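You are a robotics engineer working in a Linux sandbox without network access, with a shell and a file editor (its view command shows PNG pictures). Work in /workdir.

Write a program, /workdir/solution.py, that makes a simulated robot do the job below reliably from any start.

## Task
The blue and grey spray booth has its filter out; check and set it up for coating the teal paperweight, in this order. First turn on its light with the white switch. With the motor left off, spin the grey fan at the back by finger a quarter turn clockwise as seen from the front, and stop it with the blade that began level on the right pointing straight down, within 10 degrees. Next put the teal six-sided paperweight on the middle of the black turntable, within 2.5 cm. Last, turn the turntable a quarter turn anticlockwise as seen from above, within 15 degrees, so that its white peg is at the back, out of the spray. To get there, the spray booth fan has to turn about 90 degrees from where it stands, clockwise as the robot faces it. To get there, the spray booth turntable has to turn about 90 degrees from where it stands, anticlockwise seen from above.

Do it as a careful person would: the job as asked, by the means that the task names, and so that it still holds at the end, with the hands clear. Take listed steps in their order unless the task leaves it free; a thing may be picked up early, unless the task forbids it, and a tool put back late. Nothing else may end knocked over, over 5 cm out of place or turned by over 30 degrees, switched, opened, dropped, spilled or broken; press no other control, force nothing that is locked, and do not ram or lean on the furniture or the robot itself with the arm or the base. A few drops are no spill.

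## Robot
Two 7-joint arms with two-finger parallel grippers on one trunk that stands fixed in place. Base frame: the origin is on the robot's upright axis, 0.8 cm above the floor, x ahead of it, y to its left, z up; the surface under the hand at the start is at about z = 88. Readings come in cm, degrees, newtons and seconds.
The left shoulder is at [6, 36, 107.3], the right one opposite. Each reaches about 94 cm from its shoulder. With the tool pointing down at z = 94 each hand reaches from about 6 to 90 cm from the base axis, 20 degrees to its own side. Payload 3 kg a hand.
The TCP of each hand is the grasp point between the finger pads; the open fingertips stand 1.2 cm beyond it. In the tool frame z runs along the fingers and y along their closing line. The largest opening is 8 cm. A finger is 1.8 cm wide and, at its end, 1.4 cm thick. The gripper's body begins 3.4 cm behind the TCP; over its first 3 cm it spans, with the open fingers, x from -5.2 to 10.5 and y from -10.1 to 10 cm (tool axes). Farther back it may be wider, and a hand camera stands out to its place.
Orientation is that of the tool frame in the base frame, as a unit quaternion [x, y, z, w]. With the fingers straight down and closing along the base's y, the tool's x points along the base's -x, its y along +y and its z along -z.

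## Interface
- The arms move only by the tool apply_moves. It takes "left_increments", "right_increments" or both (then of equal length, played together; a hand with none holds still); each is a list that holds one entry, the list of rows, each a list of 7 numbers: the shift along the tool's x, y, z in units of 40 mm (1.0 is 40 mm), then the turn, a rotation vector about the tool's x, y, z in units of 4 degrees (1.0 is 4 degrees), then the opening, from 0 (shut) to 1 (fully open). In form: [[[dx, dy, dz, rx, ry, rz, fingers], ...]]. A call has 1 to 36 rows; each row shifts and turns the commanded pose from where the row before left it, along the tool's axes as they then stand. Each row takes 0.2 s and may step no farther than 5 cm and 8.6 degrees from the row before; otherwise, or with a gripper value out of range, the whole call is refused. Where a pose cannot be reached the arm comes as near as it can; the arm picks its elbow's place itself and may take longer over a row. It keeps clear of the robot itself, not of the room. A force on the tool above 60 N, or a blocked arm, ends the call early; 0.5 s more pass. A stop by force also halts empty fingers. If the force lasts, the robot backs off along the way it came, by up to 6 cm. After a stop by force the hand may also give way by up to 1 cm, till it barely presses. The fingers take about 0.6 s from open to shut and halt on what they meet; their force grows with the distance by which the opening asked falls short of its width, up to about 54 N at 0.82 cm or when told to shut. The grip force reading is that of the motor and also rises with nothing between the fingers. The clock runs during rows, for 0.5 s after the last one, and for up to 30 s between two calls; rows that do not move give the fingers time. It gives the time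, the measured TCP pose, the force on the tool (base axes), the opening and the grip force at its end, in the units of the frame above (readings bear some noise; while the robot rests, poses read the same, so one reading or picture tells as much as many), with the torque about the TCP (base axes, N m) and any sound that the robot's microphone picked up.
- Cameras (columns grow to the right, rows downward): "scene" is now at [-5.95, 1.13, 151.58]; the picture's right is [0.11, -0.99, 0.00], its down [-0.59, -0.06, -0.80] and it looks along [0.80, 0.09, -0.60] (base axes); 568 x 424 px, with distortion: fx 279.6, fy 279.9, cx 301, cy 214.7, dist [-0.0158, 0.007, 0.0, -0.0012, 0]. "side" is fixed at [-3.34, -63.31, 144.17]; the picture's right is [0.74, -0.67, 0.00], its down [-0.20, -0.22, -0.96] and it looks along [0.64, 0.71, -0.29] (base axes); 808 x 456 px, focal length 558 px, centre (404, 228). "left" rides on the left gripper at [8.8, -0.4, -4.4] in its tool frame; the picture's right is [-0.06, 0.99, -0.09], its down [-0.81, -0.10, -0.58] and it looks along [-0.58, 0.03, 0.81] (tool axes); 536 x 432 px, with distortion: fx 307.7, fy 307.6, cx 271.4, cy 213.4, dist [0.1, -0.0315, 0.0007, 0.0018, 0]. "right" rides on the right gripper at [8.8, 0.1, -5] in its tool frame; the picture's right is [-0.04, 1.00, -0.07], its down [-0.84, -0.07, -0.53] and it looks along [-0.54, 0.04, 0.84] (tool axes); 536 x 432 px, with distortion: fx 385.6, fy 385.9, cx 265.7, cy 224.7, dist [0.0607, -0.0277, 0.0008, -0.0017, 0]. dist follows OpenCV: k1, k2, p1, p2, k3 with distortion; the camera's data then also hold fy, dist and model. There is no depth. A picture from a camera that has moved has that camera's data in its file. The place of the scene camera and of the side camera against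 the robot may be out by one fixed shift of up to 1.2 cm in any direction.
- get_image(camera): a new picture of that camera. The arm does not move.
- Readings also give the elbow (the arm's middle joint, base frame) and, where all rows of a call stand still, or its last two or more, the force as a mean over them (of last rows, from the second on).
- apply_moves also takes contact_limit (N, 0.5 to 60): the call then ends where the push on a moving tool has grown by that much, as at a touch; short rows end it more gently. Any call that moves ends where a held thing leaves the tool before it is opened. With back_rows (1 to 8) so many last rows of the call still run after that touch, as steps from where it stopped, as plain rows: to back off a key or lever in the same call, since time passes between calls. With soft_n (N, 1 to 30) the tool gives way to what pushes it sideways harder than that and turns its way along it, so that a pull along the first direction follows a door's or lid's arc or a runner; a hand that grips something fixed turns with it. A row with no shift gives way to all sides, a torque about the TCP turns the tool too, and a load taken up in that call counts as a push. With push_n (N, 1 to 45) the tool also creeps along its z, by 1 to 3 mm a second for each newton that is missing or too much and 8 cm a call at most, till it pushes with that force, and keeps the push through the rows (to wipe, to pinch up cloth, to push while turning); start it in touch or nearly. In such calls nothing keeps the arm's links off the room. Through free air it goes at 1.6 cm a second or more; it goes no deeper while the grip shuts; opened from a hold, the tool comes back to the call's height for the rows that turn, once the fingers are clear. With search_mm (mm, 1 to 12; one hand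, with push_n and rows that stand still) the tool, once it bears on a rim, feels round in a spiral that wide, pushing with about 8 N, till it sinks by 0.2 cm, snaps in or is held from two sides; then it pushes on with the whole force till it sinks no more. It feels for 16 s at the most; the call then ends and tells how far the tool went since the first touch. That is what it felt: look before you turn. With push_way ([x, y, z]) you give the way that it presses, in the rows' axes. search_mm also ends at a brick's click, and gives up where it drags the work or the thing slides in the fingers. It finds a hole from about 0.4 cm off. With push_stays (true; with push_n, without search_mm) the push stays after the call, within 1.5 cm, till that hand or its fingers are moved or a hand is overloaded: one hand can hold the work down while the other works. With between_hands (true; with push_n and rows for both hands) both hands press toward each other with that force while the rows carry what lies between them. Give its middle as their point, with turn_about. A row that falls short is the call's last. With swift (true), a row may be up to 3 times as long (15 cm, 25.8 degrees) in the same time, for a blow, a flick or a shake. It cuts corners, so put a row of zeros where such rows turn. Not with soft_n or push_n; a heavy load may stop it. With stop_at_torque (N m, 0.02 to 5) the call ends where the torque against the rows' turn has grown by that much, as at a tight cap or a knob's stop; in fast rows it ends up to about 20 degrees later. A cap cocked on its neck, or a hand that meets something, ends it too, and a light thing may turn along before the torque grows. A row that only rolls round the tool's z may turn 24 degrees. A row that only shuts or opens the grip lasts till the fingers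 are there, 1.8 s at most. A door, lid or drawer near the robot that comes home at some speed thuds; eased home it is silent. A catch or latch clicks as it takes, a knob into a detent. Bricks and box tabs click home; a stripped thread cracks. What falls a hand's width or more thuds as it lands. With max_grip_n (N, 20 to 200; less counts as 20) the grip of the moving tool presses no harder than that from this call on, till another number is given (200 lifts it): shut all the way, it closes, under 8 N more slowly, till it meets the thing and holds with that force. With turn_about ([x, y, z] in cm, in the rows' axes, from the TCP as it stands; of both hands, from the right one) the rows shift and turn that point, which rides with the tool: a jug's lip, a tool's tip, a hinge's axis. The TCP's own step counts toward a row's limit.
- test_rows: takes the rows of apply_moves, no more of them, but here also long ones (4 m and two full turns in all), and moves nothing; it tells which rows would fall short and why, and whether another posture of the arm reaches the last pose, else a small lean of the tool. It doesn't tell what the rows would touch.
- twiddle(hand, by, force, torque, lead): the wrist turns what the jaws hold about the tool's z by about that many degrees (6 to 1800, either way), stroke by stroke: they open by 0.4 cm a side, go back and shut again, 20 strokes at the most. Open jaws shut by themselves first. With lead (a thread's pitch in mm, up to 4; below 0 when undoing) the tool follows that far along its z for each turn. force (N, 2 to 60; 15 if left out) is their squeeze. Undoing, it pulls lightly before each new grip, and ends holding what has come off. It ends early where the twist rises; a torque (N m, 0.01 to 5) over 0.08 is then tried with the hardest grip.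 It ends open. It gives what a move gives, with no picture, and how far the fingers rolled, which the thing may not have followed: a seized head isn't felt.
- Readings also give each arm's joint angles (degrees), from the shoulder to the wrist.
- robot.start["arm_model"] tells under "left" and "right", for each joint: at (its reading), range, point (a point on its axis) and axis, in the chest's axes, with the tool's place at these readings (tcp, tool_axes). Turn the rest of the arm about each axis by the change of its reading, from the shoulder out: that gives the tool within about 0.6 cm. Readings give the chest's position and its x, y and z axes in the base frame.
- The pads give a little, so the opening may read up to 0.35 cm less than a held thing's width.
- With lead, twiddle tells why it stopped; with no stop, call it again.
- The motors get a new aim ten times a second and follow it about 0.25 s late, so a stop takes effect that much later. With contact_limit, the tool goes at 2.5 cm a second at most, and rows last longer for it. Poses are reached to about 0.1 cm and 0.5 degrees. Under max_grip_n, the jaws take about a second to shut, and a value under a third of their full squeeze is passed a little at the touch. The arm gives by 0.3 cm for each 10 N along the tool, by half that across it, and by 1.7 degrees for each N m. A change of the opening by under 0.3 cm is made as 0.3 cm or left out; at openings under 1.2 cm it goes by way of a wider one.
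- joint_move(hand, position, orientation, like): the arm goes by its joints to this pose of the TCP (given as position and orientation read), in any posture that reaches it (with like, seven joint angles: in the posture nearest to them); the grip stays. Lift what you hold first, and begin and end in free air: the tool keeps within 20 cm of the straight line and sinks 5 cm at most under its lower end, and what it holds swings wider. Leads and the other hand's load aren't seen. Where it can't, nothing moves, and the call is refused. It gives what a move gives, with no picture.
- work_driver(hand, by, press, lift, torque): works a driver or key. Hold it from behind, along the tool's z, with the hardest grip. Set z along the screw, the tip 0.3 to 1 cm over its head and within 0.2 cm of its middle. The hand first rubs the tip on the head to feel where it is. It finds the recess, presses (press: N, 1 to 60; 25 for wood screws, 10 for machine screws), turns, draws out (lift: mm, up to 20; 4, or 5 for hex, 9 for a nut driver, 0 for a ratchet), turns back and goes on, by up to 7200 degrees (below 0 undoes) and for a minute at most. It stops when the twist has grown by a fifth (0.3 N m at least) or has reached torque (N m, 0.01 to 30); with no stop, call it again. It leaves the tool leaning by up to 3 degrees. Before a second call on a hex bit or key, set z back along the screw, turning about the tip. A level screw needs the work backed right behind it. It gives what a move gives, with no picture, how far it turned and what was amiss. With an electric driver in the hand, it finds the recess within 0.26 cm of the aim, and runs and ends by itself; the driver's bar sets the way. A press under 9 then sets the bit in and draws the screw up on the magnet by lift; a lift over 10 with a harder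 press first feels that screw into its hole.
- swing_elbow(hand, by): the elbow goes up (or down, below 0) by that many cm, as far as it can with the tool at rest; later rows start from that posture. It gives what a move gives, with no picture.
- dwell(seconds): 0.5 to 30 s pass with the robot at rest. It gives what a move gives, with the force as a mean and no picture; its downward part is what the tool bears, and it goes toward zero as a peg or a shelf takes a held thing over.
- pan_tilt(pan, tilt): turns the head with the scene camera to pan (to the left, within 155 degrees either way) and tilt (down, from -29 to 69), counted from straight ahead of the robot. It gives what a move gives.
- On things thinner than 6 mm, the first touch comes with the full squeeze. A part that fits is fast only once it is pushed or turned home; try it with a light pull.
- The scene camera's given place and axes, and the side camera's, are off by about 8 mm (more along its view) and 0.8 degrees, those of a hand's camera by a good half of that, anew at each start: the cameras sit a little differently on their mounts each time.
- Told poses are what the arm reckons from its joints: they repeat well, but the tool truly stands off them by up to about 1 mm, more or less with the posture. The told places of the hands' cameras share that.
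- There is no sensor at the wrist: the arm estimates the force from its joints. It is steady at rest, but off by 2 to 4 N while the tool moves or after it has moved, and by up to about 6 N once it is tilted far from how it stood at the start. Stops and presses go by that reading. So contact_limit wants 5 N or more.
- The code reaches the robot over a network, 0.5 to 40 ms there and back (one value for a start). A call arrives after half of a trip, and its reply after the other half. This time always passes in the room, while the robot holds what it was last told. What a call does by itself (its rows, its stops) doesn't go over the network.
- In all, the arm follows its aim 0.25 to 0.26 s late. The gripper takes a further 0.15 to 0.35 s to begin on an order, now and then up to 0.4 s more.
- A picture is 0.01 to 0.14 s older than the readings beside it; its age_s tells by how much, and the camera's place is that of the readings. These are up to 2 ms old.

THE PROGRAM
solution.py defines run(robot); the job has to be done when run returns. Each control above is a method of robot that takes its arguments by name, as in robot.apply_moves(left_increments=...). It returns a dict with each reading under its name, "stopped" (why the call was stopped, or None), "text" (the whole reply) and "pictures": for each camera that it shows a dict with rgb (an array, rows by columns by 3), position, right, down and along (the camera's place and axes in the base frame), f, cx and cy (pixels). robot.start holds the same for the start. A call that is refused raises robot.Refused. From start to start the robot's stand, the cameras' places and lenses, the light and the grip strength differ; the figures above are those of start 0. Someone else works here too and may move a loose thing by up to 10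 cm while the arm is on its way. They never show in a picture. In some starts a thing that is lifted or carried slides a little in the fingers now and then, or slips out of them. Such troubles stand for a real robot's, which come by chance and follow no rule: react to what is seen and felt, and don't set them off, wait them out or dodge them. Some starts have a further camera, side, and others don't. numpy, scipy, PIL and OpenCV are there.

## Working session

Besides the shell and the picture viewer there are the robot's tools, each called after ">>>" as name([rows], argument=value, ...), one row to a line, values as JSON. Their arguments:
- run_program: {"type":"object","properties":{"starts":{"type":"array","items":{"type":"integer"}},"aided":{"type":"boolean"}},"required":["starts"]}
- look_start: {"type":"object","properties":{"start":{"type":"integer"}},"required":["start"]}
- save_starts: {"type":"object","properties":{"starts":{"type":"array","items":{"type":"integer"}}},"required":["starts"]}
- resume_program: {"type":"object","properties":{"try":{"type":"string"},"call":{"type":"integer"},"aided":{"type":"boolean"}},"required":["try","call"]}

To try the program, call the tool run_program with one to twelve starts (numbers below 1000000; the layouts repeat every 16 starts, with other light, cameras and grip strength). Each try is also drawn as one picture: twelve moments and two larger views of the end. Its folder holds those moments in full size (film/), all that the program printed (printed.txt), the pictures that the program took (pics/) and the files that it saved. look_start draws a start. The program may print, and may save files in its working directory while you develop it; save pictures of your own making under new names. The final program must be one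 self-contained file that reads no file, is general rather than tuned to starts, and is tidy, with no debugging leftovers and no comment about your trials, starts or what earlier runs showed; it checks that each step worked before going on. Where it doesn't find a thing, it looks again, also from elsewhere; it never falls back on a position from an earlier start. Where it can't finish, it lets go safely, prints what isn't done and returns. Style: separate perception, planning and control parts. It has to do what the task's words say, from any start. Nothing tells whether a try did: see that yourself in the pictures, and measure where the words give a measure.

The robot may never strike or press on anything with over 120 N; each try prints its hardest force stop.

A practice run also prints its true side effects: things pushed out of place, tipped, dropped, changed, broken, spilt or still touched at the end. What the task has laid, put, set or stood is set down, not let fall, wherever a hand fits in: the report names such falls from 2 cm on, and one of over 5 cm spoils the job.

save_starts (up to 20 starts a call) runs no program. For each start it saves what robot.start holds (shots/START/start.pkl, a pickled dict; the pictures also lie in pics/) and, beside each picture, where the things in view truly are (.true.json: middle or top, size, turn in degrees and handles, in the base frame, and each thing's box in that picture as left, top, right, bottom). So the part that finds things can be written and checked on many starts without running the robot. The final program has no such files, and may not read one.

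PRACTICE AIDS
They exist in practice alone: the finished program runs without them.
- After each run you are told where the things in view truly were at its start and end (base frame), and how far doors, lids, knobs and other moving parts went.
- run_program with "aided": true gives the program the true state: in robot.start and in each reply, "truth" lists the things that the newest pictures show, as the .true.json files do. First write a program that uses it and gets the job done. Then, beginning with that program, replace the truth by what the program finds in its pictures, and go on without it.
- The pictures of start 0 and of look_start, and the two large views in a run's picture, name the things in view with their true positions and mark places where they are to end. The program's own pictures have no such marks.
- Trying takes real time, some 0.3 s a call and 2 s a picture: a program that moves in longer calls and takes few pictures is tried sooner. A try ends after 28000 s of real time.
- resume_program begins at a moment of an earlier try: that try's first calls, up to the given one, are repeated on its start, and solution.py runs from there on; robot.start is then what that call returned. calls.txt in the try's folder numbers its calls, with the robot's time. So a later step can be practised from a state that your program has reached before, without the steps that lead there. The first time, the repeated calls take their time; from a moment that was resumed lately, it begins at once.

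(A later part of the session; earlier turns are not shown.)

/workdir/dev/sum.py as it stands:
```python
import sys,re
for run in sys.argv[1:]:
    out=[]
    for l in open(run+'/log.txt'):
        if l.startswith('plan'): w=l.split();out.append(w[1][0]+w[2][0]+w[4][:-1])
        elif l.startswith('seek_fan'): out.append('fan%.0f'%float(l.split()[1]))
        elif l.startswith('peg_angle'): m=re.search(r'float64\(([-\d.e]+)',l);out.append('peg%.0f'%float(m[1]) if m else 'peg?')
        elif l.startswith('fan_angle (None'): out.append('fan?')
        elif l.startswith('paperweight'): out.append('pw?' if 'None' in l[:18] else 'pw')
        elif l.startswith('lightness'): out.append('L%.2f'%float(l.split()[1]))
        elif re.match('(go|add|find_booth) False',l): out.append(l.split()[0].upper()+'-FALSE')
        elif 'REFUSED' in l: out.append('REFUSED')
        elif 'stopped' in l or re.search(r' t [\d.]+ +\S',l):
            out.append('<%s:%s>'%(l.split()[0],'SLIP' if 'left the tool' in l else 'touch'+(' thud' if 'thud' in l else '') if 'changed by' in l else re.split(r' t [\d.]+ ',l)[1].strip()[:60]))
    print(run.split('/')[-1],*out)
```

```bash
cd /workdir && ls && ls runs && wc -l src/*.py && OMP_NUM_THREADS=1 python dev/sum.py runs/013_*
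```

```text
dev
pics
runs
shots
solution.py
src
start0
002_start0
003_start0
004_start6
005_start0
005_start6
006_start12
006_start14
006_start6
006_start7
007_start12
007_start14
007_start6
007_start7
011_start12
011_start6
012_start1
012_start15
012_start22
012_start26
012_start28
012_start3
013_start16
013_start18
013_start20
013_start21
013_start23
013_start24
013_start25
013_start27
013_start28
013_start29
   88 src/a_head.py
  123 src/b_booth.py
  328 src/c_see.py
  372 src/d_plan.py
  109 src/e_control.py
  209 src/f_job.py
 1229 total
013_start16 Vl7.0 Vr4.0 Pr2.0 <24:touch> L5.09 L4.70 fan-0 Sr1.2 fan-45 Sr1.3 fan-87 pw? Vr4.0 pw peg-90 Cr2.0 pw pw <67:touch> pw peg-89 Dr1.9 <75:touch> peg1
013_start18 Vl7.0 Vr4.0 Pr2.0 <26:touch> L4.89 L4.55 fan-0 Sr1.3 fan-44 Sr1.3 fan-90 pw? Vr4.0 pw peg-89 Cr2.0 pw pw <68:touch> pw peg-90 Dr2.0 <76:touch> peg-2
013_start20 Vl7.0 Vr4.0 Pr2.0 <25:touch> L4.82 L4.53 fan-0 Sr1.2 fan-44 Sr1.3 fan-90 pw? Vr4.0 pw peg-90 Cr2.0 pw pw pw Cr2.0 pw pw <76:touch> pw peg-91 Dr2.0 <84:touch> peg1
013_start21 Vl7.0 Vr4.0 Pr2.0 <25:touch> L4.97 L4.65 fan-0 Sr1.3 fan-43 Sr1.3 fan-88 pw? Vr4.0 pw peg-91 Cr2.0 pw pw <69:touch> pw peg-91 Dr2.0 <77:touch> peg-2
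013_start23 Vl7.0 Vr4.0 Pr2.0 <25:touch> L4.49 L4.44 <29:touch> L4.60 L4.44 fan0 Sr1.0 Sl0.9 fan-44 Sr1.2 fan-90 pw? Vr4.0 pw peg-90 Cr2.0 pw pw <72:touch> pw peg-91 Dr2.0 <80:touch> peg-1
013_start24 Vl7.0 Vr4.0 Pr2.0 <27:touch> L4.88 L4.52 fan-0 Sr1.3 fan-44 Sr1.3 fan-91 pw? Vr4.0 pw peg-89 Cr2.0 pw pw <70:touch> pw peg-90 Dr2.0 <78:touch> peg-1
013_start25 Vl7.0 Vr4.0 Pr2.0 <25:touch> L4.92 L4.44 fan-0 Sr1.3 fan-43 Sr1.3 fan-90 pw? Vr4.0 pw peg-88 Cr2.0 pw pw <68:touch> pw peg-88 Dr2.0 <76:touch> peg1
013_start27 Vl7.0 Vr4.0 Pr2.0 <24:touch> L4.36 L4.45 <28:touch> L4.67 L4.45 fan-0 Sr1.1 fan-46 Sr1.3 fan-92 pw? Vr4.0 pw peg-89 Cr2.0 pw pw <74:touch> pw peg-91 Dr1.9 <82:touch> peg-1
013_start28 Vl7.0 Vr4.0 Pr2.0 <26:touch> L4.80 L4.48 fan-0 Sr1.3 fan-43 Sr1.3 fan-90 pw? Vr4.0 pw peg-89 Cr2.0 pw pw <67:touch> pw peg-91 Dr2.0 <75:touch> peg-0
013_start29 Vl7.0 Vr4.0 Pr2.0 <25:touch> L4.45 L4.45 <29:touch> L4.73 L4.45 fan0 Sr0.9 Sl1.1 fan-44 Sr1.3 fan-89 pw? Vr4.0 pw peg-90 Cr2.0 pw pw <71:touch> pw peg-92 Dr2.0 <79:touch> peg-3
```

```bash
cd /workdir && cat src/a_head.py src/b_booth.py src/c_see.py
```

```text
"""Set up the spray booth: light on, fan a quarter turn, paperweight on the turntable, turntable a quarter turn.

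Lengths are in cm and angles in degrees, except joint vectors, which are in radians.
"""
from collections import namedtuple

import cv2
import numpy as np
from scipy.ndimage import map_coordinates
from scipy.spatial import ConvexHull
from scipy.spatial.distance import cdist
from scipy.spatial.transform import Rotation


class Unfinished(Exception):
    """A step cannot be completed."""


# ======================================================================================================
# Geometry
# ======================================================================================================

UP = np.array([0.0, 0.0, 1.0])


def unit(v):
    return v / np.linalg.norm(v, axis=-1, keepdims=True)


def wrap(angle, period=360.0):
    return (angle + period / 2) % period - period / 2


def cos(angle):
    return np.cos(np.radians(angle))


def sin(angle):
    return np.sin(np.radians(angle))


def vectors(x, y, z):
    return np.stack(np.broadcast_arrays(x, y, z), axis=-1).astype(float)


def turned(rotations, v):
    return (rotations @ np.asarray(v, float)[..., None])[..., 0]


def tool_frame(yaw, pitch, roll):
    """Tool axes for fingers that head toward yaw and dip by pitch; at roll 0 the hand camera is on top."""
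    angles = vectors(yaw, pitch, roll)
    level = np.array([[0.0, 0, 1], [0, -1, 0], [1, 0, 0]])
    frames = Rotation.from_euler("ZYX", angles.reshape(-1, 3), degrees=True).as_matrix() @ level
    return frames.reshape(angles.shape + (3,))


def box(x0, x1, y0, y1, z0, z1):
    """A box as two rings of corners, the form that every solid here has."""
    return vectors([x0, x1, x1, x0], [y0, y0, y1, y1], [[z0], [z1]])


def drum(radius, z0, z1, sides, turn=0.0):
    angles = turn + np.arange(sides) * 360 / sides
    return vectors(radius * cos(angles), radius * sin(angles), [[z0], [z1]])


def evolve(score, start, spread, rng, rounds=((96, 5), (32, 5), (10, 6), (3, 8)), brood=240):
    """Maximise a score with many independent hill climbers, of which ever fewer are kept.

    score maps candidates (rows) to their values and their repaired forms. Returns the survivors, best first.
    """
    values, best = score(start)
    for kept, generations in rounds:
        order = np.argsort(-values)[:kept]
        values, best = values[order], best[order]
        rows, each = np.arange(len(best)), max(3, min(40, brood // len(best)))
        for _ in range(generations):
            reach = 10 ** rng.uniform(-1.2, 0, (len(best), each, 1))
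            young = best[:, None] + reach * spread * rng.standard_normal((len(best), each, len(spread)))
            young_values, young = score(young.reshape(-1, len(spread)))
            pick = rows * each + young_values.reshape(-1, each).argmax(1)
            better = young_values[pick] > values
            values[better], best[better] = young_values[pick][better], young[pick][better]
    order = np.argsort(-values)
    return values[order], best[order]


# ======================================================================================================
# Shapes of the things
# ======================================================================================================
# Booth frame: origin on the middle of the turntable's top, x toward the fan, y to the left, z up. These are
# proportions only: the booth's place, heading and its size along each axis are measured from the pictures.

BENCH_FRONT, BENCH, FLOOR, CEILING, ROOF = -32.0, -2.45, -1.5, 35.5, 38.0
LIP, SIDE_FRONT, FASCIA, RAIL_FRONT, BACK, DUCT_END, REAR = -15.5, -10.3, -6.8, 13.57, 17.5, 26.25, 30.0
DUCT_SIDE, RAIL_IN, RAIL_OUT, SIDE = 10.75, 12.24, 15.62, 22.83
DUCT_LOW, DUCT_HIGH, RAIL_TOP, FASCIA_LOW = 5.8, 28.4, 30.5, 33.7
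SWITCH_FRONT, WHITE_SWITCH, RED_SWITCH, SWITCH_LOW, SWITCH_HIGH = -7.62, -17.55, -12.7, 34.54, 37.06
FAN_HEIGHT, FAN_FRONT, FAN_RADIUS, HUB_RADIUS = 17.1, 21.45, 9.55, 2.5
BLADE_HALF_WIDTH, BLADE_TWIST, BLADE_SPACING = 2.01, 26.0, 72.0
TABLE_RADIUS, TABLE_THICKNESS, PEG_ORBIT, PEG_RADIUS, PEG_HEIGHT = 9.72, 1.04, 8.25, 0.68, 3.0

STRUCTURE = {
    "floor": ("white", LIP, BACK, -SIDE, SIDE, BENCH, FLOOR),
    "left wall": ("white", SIDE_FRONT, REAR, SIDE, SIDE + 0.7, BENCH, FASCIA_LOW),
    "right wall": ("white", SIDE_FRONT, REAR, -SIDE - 0.7, -SIDE, BENCH, FASCIA_LOW),
    "left eaves": (None, SIDE_FRONT, REAR, SIDE - 1, SIDE + 0.7, FASCIA_LOW, ROOF),
    "right eaves": (None, SIDE_FRONT, REAR, -SIDE - 0.7, 1 - SIDE, FASCIA_LOW, ROOF),
    "fascia": ("blue", FASCIA, FASCIA + 0.6, -SIDE, SIDE, FASCIA_LOW, ROOF),
    "roof": (None, FASCIA + 0.6, 11.5, -SIDE, SIDE, CEILING, ROOF),
    "under duct": ("blue", BACK, REAR, -SIDE, SIDE, FLOOR, DUCT_LOW),
    "over duct": ("blue", BACK, REAR, -SIDE, SIDE, DUCT_HIGH, ROOF),
    "left of duct": ("blue", BACK, REAR, DUCT_SIDE, SIDE, DUCT_LOW, DUCT_HIGH),
    "right of duct": ("blue", BACK, REAR, -SIDE, -DUCT_SIDE, DUCT_LOW, DUCT_HIGH),
    "end of duct": ("black", DUCT_END, REAR, -DUCT_SIDE, DUCT_SIDE, DUCT_LOW, DUCT_HIGH),
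    "left rail": ("blue", RAIL_FRONT, RAIL_FRONT + 0.4, RAIL_IN, RAIL_OUT, FLOOR, RAIL_TOP),
    "right rail": ("blue", RAIL_FRONT, RAIL_FRONT + 0.4, -RAIL_OUT, -RAIL_IN, FLOOR, RAIL_TOP),
    "left slot": (None, RAIL_FRONT + 0.4, BACK, RAIL_IN, RAIL_OUT, FLOOR, RAIL_TOP),
    "right slot": (None, RAIL_FRONT + 0.4, BACK, -RAIL_OUT, -RAIL_IN, FLOOR, RAIL_TOP),
}
KEEP_OUT = {
    "bench": (BENCH_FRONT, 40, -200, 200, -90, BENCH),
    "turntable": (-TABLE_RADIUS, TABLE_RADIUS, -TABLE_RADIUS, TABLE_RADIUS, -9, 0),
    "fan": (FAN_FRONT, REAR, -DUCT_SIDE, DUCT_SIDE, DUCT_LOW, DUCT_HIGH),
    "switches": (SWITCH_FRONT, FASCIA, WHITE_SWITCH - 1, RED_SWITCH + 1, SWITCH_LOW, SWITCH_HIGH),
    "wall and shelves": (5, 60, -200, 200, 48, 200),
    "things on the left": (-28, 40, 25, 200, -9, 19),
    "things on the right": (-20, 40, -200, -48, -9, 25),
    "side bench": (-200, 40, -200, -60, -90, BENCH),
    "things on the side bench": (-200, 40, -200, -80, -90, 200),
    **{name: part[1:] for name, part in STRUCTURE.items()},
}


class Booth:
    """The booth, from its place (x, y, z), its heading and its scale (x, y, z).

    Angles on the fan count anticlockwise from level right, seen from the front. Angles on the turntable count
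    anticlockwise from the back, seen from above.
    """

    def __init__(self, values):
        self.origin, self.yaw, self.scale = values[:3], values[3], values[4:7]
        self.fan_scale = np.sqrt(self.scale[1] * self.scale[2])
        c, s = cos(self.yaw), sin(self.yaw)
        self.axes = np.array([[c, -s, 0], [s, c, 0], [0, 0, 1]])
        self.inward = self.axes[:, 0]

    def place(self, points):
        """Base-frame places of points given in the booth's proportions."""
        return self.origin + (np.asarray(points) * self.scale) @ self.axes.T

    def offsets(self, points):
        """Base-frame points in cm along the booth's axes."""
        return (points - self.origin) @ self.axes

    def spoke(self, angle):
        return vectors(0, -cos(angle), sin(angle)) @ self.axes.T

    def on_blade(self, angle, points):
        """Places of points given in cm behind the fan's front, out along a blade and anticlockwise across it."""
        depth, out, across = np.split(points, 3, axis=-1)
        hub = self.place([FAN_FRONT, 0, FAN_HEIGHT])
        return hub + depth * self.inward + out * self.spoke(angle) + across * self.spoke(angle + 90)

    def on_table(self, angle, radius, height=0.0):
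        return self.place(vectors(radius * cos(angle), radius * sin(angle), height))

    def ground(self, points):
        """The height of the turntable, the booth's floor or the bench, whichever lies under each point."""
        x, y, _ = np.moveaxis(self.offsets(points) / self.scale, -1, 0)
        level = np.select([np.hypot(x, y) < TABLE_RADIUS, (x > LIP) & (np.abs(y) < SIDE)], [0, FLOOR], BENCH)
        return self.origin[2] + level * self.scale[2]

    def solids(self):
        parts = [(paint, box(*bounds)) for paint, *bounds in STRUCTURE.values()]
        parts.append(("black", drum(TABLE_RADIUS, -TABLE_THICKNESS, 0, 24)))
        for paint, y in (("white", WHITE_SWITCH), ("red", RED_SWITCH)):
            parts.append((paint, box(SWITCH_FRONT, FASCIA, y - 0.72, y + 0.72, SWITCH_LOW, SWITCH_HIGH)))
        return [(paint, self.place(corners)) for paint, corners in parts]

    def fan(self, angle):
        twist = Rotation.from_euler("y", -BLADE_TWIST, degrees=True).as_matrix()
        blade = box(-0.15, 0.15, 2, FAN_RADIUS, -BLADE_HALF_WIDTH, BLADE_HALF_WIDTH) @ twist.T + [1, 0, 0]
        parts = [("grey", turn, blade) for turn in np.arange(0, 360, BLADE_SPACING)]
        parts.append(("black", 0, drum(HUB_RADIUS, -0.05, 3.5, 24)[..., ::-1]))
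        return [(paint, self.on_blade(angle + turn, corners * self.fan_scale)) for paint, turn, corners in parts]

    def peg(self, angle, orbit):
        return [("white", self.on_table(angle, orbit) + drum(PEG_RADIUS, 0, PEG_HEIGHT, 10) * self.scale)]

    def bench(self):
        return [("wood", self.place(box(-45, REAR, -60, 60, BENCH - 3, BENCH)))]


class Paperweight:
    """A six-sided block, from its foot (x, y, z), its turn, its lean (2), its width across the flats and its height."""

    USUAL_SIZE, TAPER = np.array([5.05, 4.2]), 0.92

    def __init__(self, values):
        self.foot, self.turn, self.size = values[:3], values[3], values[6:]
        self.width, self.height = self.size
        self.lean = Rotation.from_euler("yx", values[4:6], degrees=True).as_matrix()

    def solids(self):
        radii = self.width / np.sqrt(3) * np.array([[1], [self.TAPER]])
        return [("teal", self.foot + drum(radii, 0, self.height, 6, self.turn) @ self.lean.T)]


# ======================================================================================================
# Perception
# ======================================================================================================

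PAINTS = {"white": (190, 195, 190), "blue": (45, 70, 100), "black": (42, 42, 42), "grey": (115, 120, 120),
          "red": (150, 45, 35), "teal": (100, 150, 155), "wood": (185, 155, 110)}
CAMERAS = ("scene", "left", "right")


class View:
    """One picture, with the place of the camera that took it."""

    def __init__(self, camera, picture):
        self.camera = camera
        self.rgb = cv2.GaussianBlur(np.asarray(picture["rgb"], np.float32), (0, 0), 0.8)
        self.focal = np.array([picture["f"], picture.get("fy", picture["f"])])
        self.centre = np.array([picture["cx"], picture["cy"]])
        self.dist = np.array(picture.get("dist", np.zeros(5)), float)
        axes = np.array([picture["right"], picture["down"], picture["along"]], float).T
        self.told = np.array(picture["position"], float), Rotation.from_matrix(axes).as_matrix()
        self.position, self.axes = self.told

    def remount(self, error):
        """Allow for the shift and the turn by which the camera sits off its told place."""
        position, axes = self.told
        self.position, self.axes = position + axes @ error[:3], axes @ cv2.Rodrigues(np.radians(error[3:]))[0]
        return self

    def project(self, points):
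        local = (points - self.position) @ self.axes
        x, y = (np.clip(local[..., i] / np.maximum(local[..., 2], 0.01), -1.5, 1.5) for i in (0, 1))
        k1, k2, p1, p2, k3 = self.dist
        r2 = x * x + y * y
        swell = 1 + r2 * (k1 + r2 * (k2 + r2 * k3)) + 2 * (p1 * y + p2 * x)
        return np.stack([x * swell + p2 * r2, y * swell + p1 * r2], -1) * self.focal + self.centre

    def hide(self, corners):
        """Blank what lies behind a solid."""
        outline = cv2.convexHull(self.project(corners).reshape(-1, 2).astype(np.int32))
        self.rgb[cv2.fillConvexPoly(np.zeros(self.rgb.shape[:2], np.uint8), outline, 1) > 0] = np.nan

    def colours(self, pixels):
        """NaN outside the picture and where it is blanked."""
        where = [pixels[..., 1], pixels[..., 0]]
        return np.stack([map_coordinates(self.rgb[..., i], where, order=1, cval=np.nan) for i in range(3)], -1)

    def tones(self, points):
        return tones(self.colours(self.project(points)))


def tones(colours):
    """Lightness, and green and blue against red, as logarithms: exposure and colour cast only shift them."""
    red, green, blue = np.moveaxis(np.log(np.add(colours, 10.0)), -1, 0)
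    return np.stack([green, green - red, blue - red], -1)


def known_mean(samples):
    """Mean along the last axis of the samples that are known; NaN where under a quarter of them are."""
    known = np.isfinite(samples).mean(-1)
    return np.nan_to_num(samples).mean(-1) / np.where(known < 0.25, np.nan, known)


def peaks(strengths, places, least, apart):
    """Indices of the three strongest places that lie apart from each other."""
    found, strengths = [], np.nan_to_num(strengths, nan=-np.inf)
    while len(found) < 3 and strengths.max() > least:
        found.append(strengths.argmax())
        strengths[np.linalg.norm(places - places[found[-1]], axis=1) < apart] = -np.inf
    return found


def paints_seen(solids, eye, points):
    """The colour of the first solid on the ray to each point; NaN where there is none."""
    rays = (points - eye).reshape(-1, 3)
    depth, colours = np.full(len(rays), np.inf), np.full(rays.shape, np.nan)
    for paint, corners in solids:
        planes = np.unique(ConvexHull(corners.reshape(-1, 3) - eye).equations.round(7), axis=0)
        slope = planes[:, :3] @ rays.T + 1e-12
        crossing = -planes[:, 3:] / slope
        enter, leave = np.where(slope < 0, crossing, 0).max(0), np.where(slope > 0, crossing, np.inf).min(0)
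        first = (enter < leave) & (enter < depth)
        depth[first], colours[first] = enter[first], PAINTS.get(paint, np.nan)
    return colours.reshape(points.shape)


class Outline:
    """Points on the edges of solids where two paints meet in a view, and where the picture shows those edges."""

    def __init__(self, view, solids, backdrop, reach, spacing):
        corners = self._corners(solids)
        edges, first = [], 0
        for _, rings in solids:
            index = first + np.arange(rings.size // 3).reshape(2, -1)
            edges += [*zip(index.flat, np.roll(index, 1, 1).flat), *zip(*index)]
            first += index.size
        edges = np.array(edges)
        counts = 1 + (np.linalg.norm(corners[edges[:, 0]] - corners[edges[:, 1]], axis=1) / spacing).astype(int)
        self.ends = np.repeat(edges, counts, axis=0)
        self.share = np.concatenate([(np.arange(count) + 0.5) / count for count in counts])[:, None]
        around = view.project(self._points(corners))[:, None] + [[-4, -4], [-4, 4], [4, -4], [4, 4]]
        self._keep(np.isfinite(view.colours(around)).all((1, 2)))

        points = self._points(corners)
        rays = points - view.position
        pixel_size = np.linalg.norm(rays, axis=1) / view.focal[0]
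        across = unit(np.cross(rays, corners[self.ends[:, 0]] - points)) * pixel_size[:, None]
        far_before, before, after, far_after = paints_seen(
            solids + backdrop, view.position, points + np.multiply.outer([-2.5, -0.02, 0.02, 2.5], across))
        plain = (far_before == before).all(1) & (after == far_after).all(1) & (before != after).any(1)
        self._keep(plain)

        pixels = view.project(points[plain])
        self.normals = unit(view.project((points + across)[plain]) - pixels)
        offsets, self.seen = self._steepest(view, pixels, (after - before)[plain], reach)
        self.found = pixels + offsets[:, None] * self.normals
        self.doubt = np.hypot(0.4, 0.06 / pixel_size[plain])

    @staticmethod
    def _corners(solids):
        return np.concatenate([corners.reshape(-1, 3) for _, corners in solids])

    def _keep(self, wanted):
        self.ends, self.share = self.ends[wanted], self.share[wanted]

    def _points(self, corners):
        return corners[self.ends[:, 0]] * self.share + corners[self.ends[:, 1]] * (1 - self.share)

    def _steepest(self, view, pixels, contrast, reach):
        steps = np.arange(-reach - 2, reach + 2.1, 0.5)
        profiles = np.einsum("nkc,nc->nk", view.colours(pixels[:, None] + steps[:, None] * self.normals[:, None]),
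                             contrast / (contrast ** 2).sum(1, keepdims=True))
        rise, steps = np.nan_to_num(profiles[:, 4:] - profiles[:, :-4]), steps[2:-2]
        peak = 1 + (rise * np.exp(-0.5 * (steps / reach) ** 2))[:, 1:-1].argmax(1)
        for _ in range(2):
            trio = np.take_along_axis(rise, peak[:, None] + [-1, 0, 1], 1)
            peak = np.clip(peak + trio.argmax(1) - 1, 1, len(steps) - 2)
        low, top, high = np.take_along_axis(rise, peak[:, None] + [-1, 0, 1], 1).T
        seen = (top > 0.08) & (top > low) & (top >= high)
        return steps[peak] + seen * 0.25 * (high - low) / np.maximum(2 * top - low - high, 1e-9), seen

    def misses(self, view, solids):
        """By how many pixels each point stands off its edge."""
        return ((view.project(self._points(self._corners(solids))) - self.found) * self.normals).sum(1)


def fit_edges(scenes, values, guess, spread, reaches, backdrop=(), spacing=1.0):
    """Adjust values till the edges of the solids lie on those in the pictures.

    scenes maps values to pairs of a view and solids. Returns the values and, for each view, how many points
    lie on an edge and how many should.
    """
    values, spread = np.array(values, float), np.array(spread, float)
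    for reach in reaches:
        outlines = [Outline(view, solids, list(backdrop), reach, spacing) for view, solids in scenes(values)]

        def misses(trial):
            return np.concatenate([outline.misses(*scene) for outline, scene in zip(outlines, scenes(trial))])

        seen = np.concatenate([outline.seen for outline in outlines])
        doubt = np.concatenate([outline.doubt for outline in outlines])
        miss = misses(values)
        effect = np.stack([(misses(values + 0.001 * change) - miss) / 0.001 for change in np.diag(spread)], 1)
        step = np.zeros(len(values))
        for leniency in np.geomspace(reach / 2, reach / 8, 6):
            weight = seen / (doubt ** 2 + (doubt * (miss + effect @ step) / np.hypot(doubt, leniency)) ** 2) / 10
            weighted = effect.T * weight
            step = -np.linalg.solve(weighted @ effect + np.eye(len(step)), weighted @ miss + (values - guess) / spread)
        values = values + step * spread
    hits = [outline.seen & (np.abs(outline.misses(*scene)) < 0.4 + 2 * outline.doubt)
            for outline, scene in zip(outlines, scenes(values))]
    return values, np.array([(hit.sum(), len(hit)) for hit in hits])


def best_fit(scenes, guesses, spread, reaches, least, share=0.5, **options):
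    """The best fit from several guesses; None unless it has a least number and share of its points on an edge."""
    best, most = None, 0
    for guess in guesses:
        values, counts = fit_edges(scenes, guess, guess, spread, reaches, **options)
        hits, expected = counts.sum(0)
        if hits >= least and hits - share * expected > most:
            best, most = values, hits - share * expected
    return best


def booth_patches():
    """Points on the booth's broad faces, in its proportions, and the tones that they should have."""
    around, across = np.arange(0, 360, 20), np.linspace(-20.5, 20.5, 12)
    patches = [("black", vectors(r * cos(around), r * sin(around), 0)) for r in (4, 8)]
    patches += [("white", vectors(12.8 * cos(around), 12.8 * sin(around), FLOOR))]
    patches += [("white", vectors(x, across, FLOOR)) for x in (LIP + 2, RAIL_FRONT - 1)]
    patches += [("white", vectors(x, y, np.linspace(2, 12, 4))) for x in (-3, 9) for y in (-SIDE, SIDE)]
    patches += [("blue", vectors(x, across, z)) for x, z in ((BACK, 1), (BACK, 5), (FASCIA, 35), (FASCIA, 37))]
    return (np.concatenate([points for _, points in patches]),
            np.concatenate([tones([PAINTS[paint]] * len(points)) for paint, points in patches]))


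def spot_booth(view, rng):
    """Places and headings at which a booth of the usual size would give the colours of a view, best first."""
    points, wanted = booth_patches()
    low, high = np.array([[35, -50, 65, -25], [95, 50, 115, 25]])

    def likeness(poses):
        c, s = cos(poses[:, 3:]), sin(poses[:, 3:])
        x, y, z = points.T
        errors = view.tones(poses[:, None, :3] + vectors(c * x - s * y, s * x + c * y, z)) - wanted
        errors -= 0.8 * known_mean(errors.transpose(0, 2, 1))[:, None]
        return np.nan_to_num(1 / (1 + ((errors / [0.6, 0.2, 0.3]) ** 2).sum(2))).mean(1)

    def score(poses):
        poses = np.clip(poses, low, high)
        return np.concatenate([likeness(poses[i:i + 500]) for i in range(0, len(poses), 500)]), poses

    rounds = ((80, 8), (24, 8), (8, 10), (3, 12))
    return evolve(score, rng.uniform(low, high, (12000, 4)), np.array([5, 4, 4, 10]), rng, rounds, 400)[1]


class Sight:
    """What the pictures tell: the booth, how each camera sits on its mount, and the parts that move."""

    # Doubt in the booth's values, in the fan's first angle, and in the shift and turn of each camera.
    SPREAD = np.r_[20, 20, 20, 20, 0.07, 0.07, 0.07, 5, 0.9, 0.9, 1.3, [0.6] * 3, [0.4, 0.4, 0.8, 0.4, 0.4, 0.4] * 2]

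    def __init__(self):
        self.views, self.values = [], None

    @property
    def booth(self):
        return Booth(self.values)

    @staticmethod
    def _mounted(view, values):
        return view.remount(values[8:].reshape(3, 6)[CAMERAS.index(view.camera)])

    def mounted(self, view):
        return view if self.values is None else self._mounted(view, self.values)

    def _scenes(self, values):
        booth = Booth(values)
        solids = booth.solids() + booth.fan(values[7])
        return [(self._mounted(view, values), solids) for view in self.views]

    def _fit(self, values, reaches):
        usual = np.r_[values[:4], np.ones(3), np.zeros(19)]
        return fit_edges(self._scenes, values, usual, self.SPREAD, reaches)

    def find_booth(self, view, rng):
        """Tells whether a view shows the booth. One view leaves its size, and so its distance, in doubt."""
        self.views = [view]
        guesses = [np.r_[pose, np.ones(3), np.zeros(19)] for pose in spot_booth(view, rng)]
        self.values = best_fit(self._scenes, guesses, self.SPREAD, (8, 6, 4, 3, 3), 150)
        return self.values is not None

    def size_up(self, views):
        """Slide the booth along the first line of sight to where further views show it."""
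        eye, rough = self.views[0].told[0], self.values
        self.views += views
        guesses = [np.r_[eye + size * (rough[:3] - eye), rough[3], size * rough[4:7], np.zeros(19)]
                   for size in np.arange(0.85, 1.16, 0.03) / rough[4:7].mean()]
        sized = best_fit(self._scenes, guesses, self.SPREAD, (16, 10, 6, 3), 75, spacing=2.0)
        self.values, _ = self._fit(rough if sized is None else sized, (4, 3))

    def add(self, view):
        """Sharpen the booth's measures with a view taken before the fan has moved. Tells whether it fitted in."""
        self.views.append(view)
        values, counts = self._fit(self.values, (16, 10, 6, 4, 3))
        hits, expected = counts[-1]
        if hits < max(50, expected / 2):
            self.views.pop()
            return False
        self.values = values
        return True

    def lightness(self, view):
        """Of the booth's inside."""
        walls = vectors(np.linspace(2, 14, 5), [[-SIDE], [SIDE]], [[[3]], [[8]], [[13]]]).reshape(-1, 3)
        back = vectors(BACK, np.linspace(-20, 20, 30), 2)
        return known_mean(self.mounted(view).tones(self.booth.place(np.r_[walls, back]))[:, 0])

    def fan_angle(self, view):
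        """The angle of one of the blades, or None."""
        booth, angles = self.booth, np.arange(0, BLADE_SPACING, 2)
        face = vectors([[1.5], [1], [0.5]], np.linspace(4, 8.5, 6), [[-1.1], [0], [1.1]]).reshape(-1, 3)
        blades = angles[:, None, None] + np.arange(0, 360, BLADE_SPACING)[:, None]
        light = known_mean(view.tones(booth.on_blade(blades, face * booth.fan_scale))[..., 0].reshape(len(angles), -1))
        wave = np.nansum((light - known_mean(light)) * np.exp(2j * np.pi * angles / BLADE_SPACING))
        guess = np.angle(wave, deg=True) * BLADE_SPACING / 360

        def scenes(values):
            return [(view, [(paint, corners + values[1:]) for paint, corners in booth.fan(values[0])])]

        found = best_fit(scenes, [(guess + off, 0, 0, 0) for off in (-6, 0, 6)], [20, 0.2, 0.2, 0.2], (14, 8, 4, 3), 30,
                         backdrop=booth.solids())
        return None if found is None else found[0]

    def peg_angle(self, view, weight):
        """The angle of the turntable's peg, or None."""
        booth, angles = self.booth, np.arange(-180, 180, 2.0)
        light = view.tones(booth.on_table(angles[:, None] + [0, -14, 14], PEG_ORBIT, 0.4))[..., 0]
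        likely = peaks(light[:, 0] - light[:, 1:].mean(1), booth.on_table(angles, PEG_ORBIT), 0.15, 0.8)
        found = best_fit(lambda values: [(view, booth.peg(*values))], [(angles[i], PEG_ORBIT) for i in likely],
                         [10, 0.3], (10, 6, 4, 3), 8, backdrop=booth.solids() + weight.solids(), spacing=0.25)
        return None if found is None else wrap(found[0])

    def paperweight(self, view, known=None):
        """The paperweight, wherever it stands in or before the booth, or None."""
        booth = self.booth
        width, height = Paperweight.USUAL_SIZE * booth.scale[1:] if known is None else known.size
        backdrop = booth.solids() + booth.bench()
        feet = booth.place(vectors(*np.mgrid[BENCH_FRONT:RAIL_FRONT - 2:0.6, -25:25:0.6].reshape(2, -1), 0))
        ring = drum(width, 0, 0, 12)[0]
        ground = booth.ground(feet[:, None] + 0.55 * ring)
        feet[:, 2] = ground.mean(1)
        middles = feet + UP * height / 2
        inside, outside = (view.tones(middles[:, None] + k * ring @ view.axes.T)[..., 1] for k in (0.35, 0.85))
        tealness = inside.mean(1) - known_mean(outside) - inside.std(1)
        tealness[(paints_seen(backdrop, view.position, middles) == PAINTS["blue"]).all(1)] = 0
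        for i in peaks(tealness, middles, 0.07, 5):
            span = width * view.focal[0] / np.linalg.norm(middles[i] - view.position)
            rise, lean = (0.5, 12) if np.ptp(ground[i]) else (0.1, 1)  # astride a step it may lean
            found = best_fit(lambda values: [(view, Paperweight(values).solids())],
                             [np.r_[feet[i], turn, 0, 0, width, height] for turn in (-20, 0, 20)],
                             [3, 3, rise, 40, lean, lean, 0.3, 0.2], np.geomspace(3 + span / 6, 3, 7).round(), 20,
                             share=0.7, backdrop=backdrop, spacing=0.3)
            if found is not None:
                return Paperweight(found)
        return None
```

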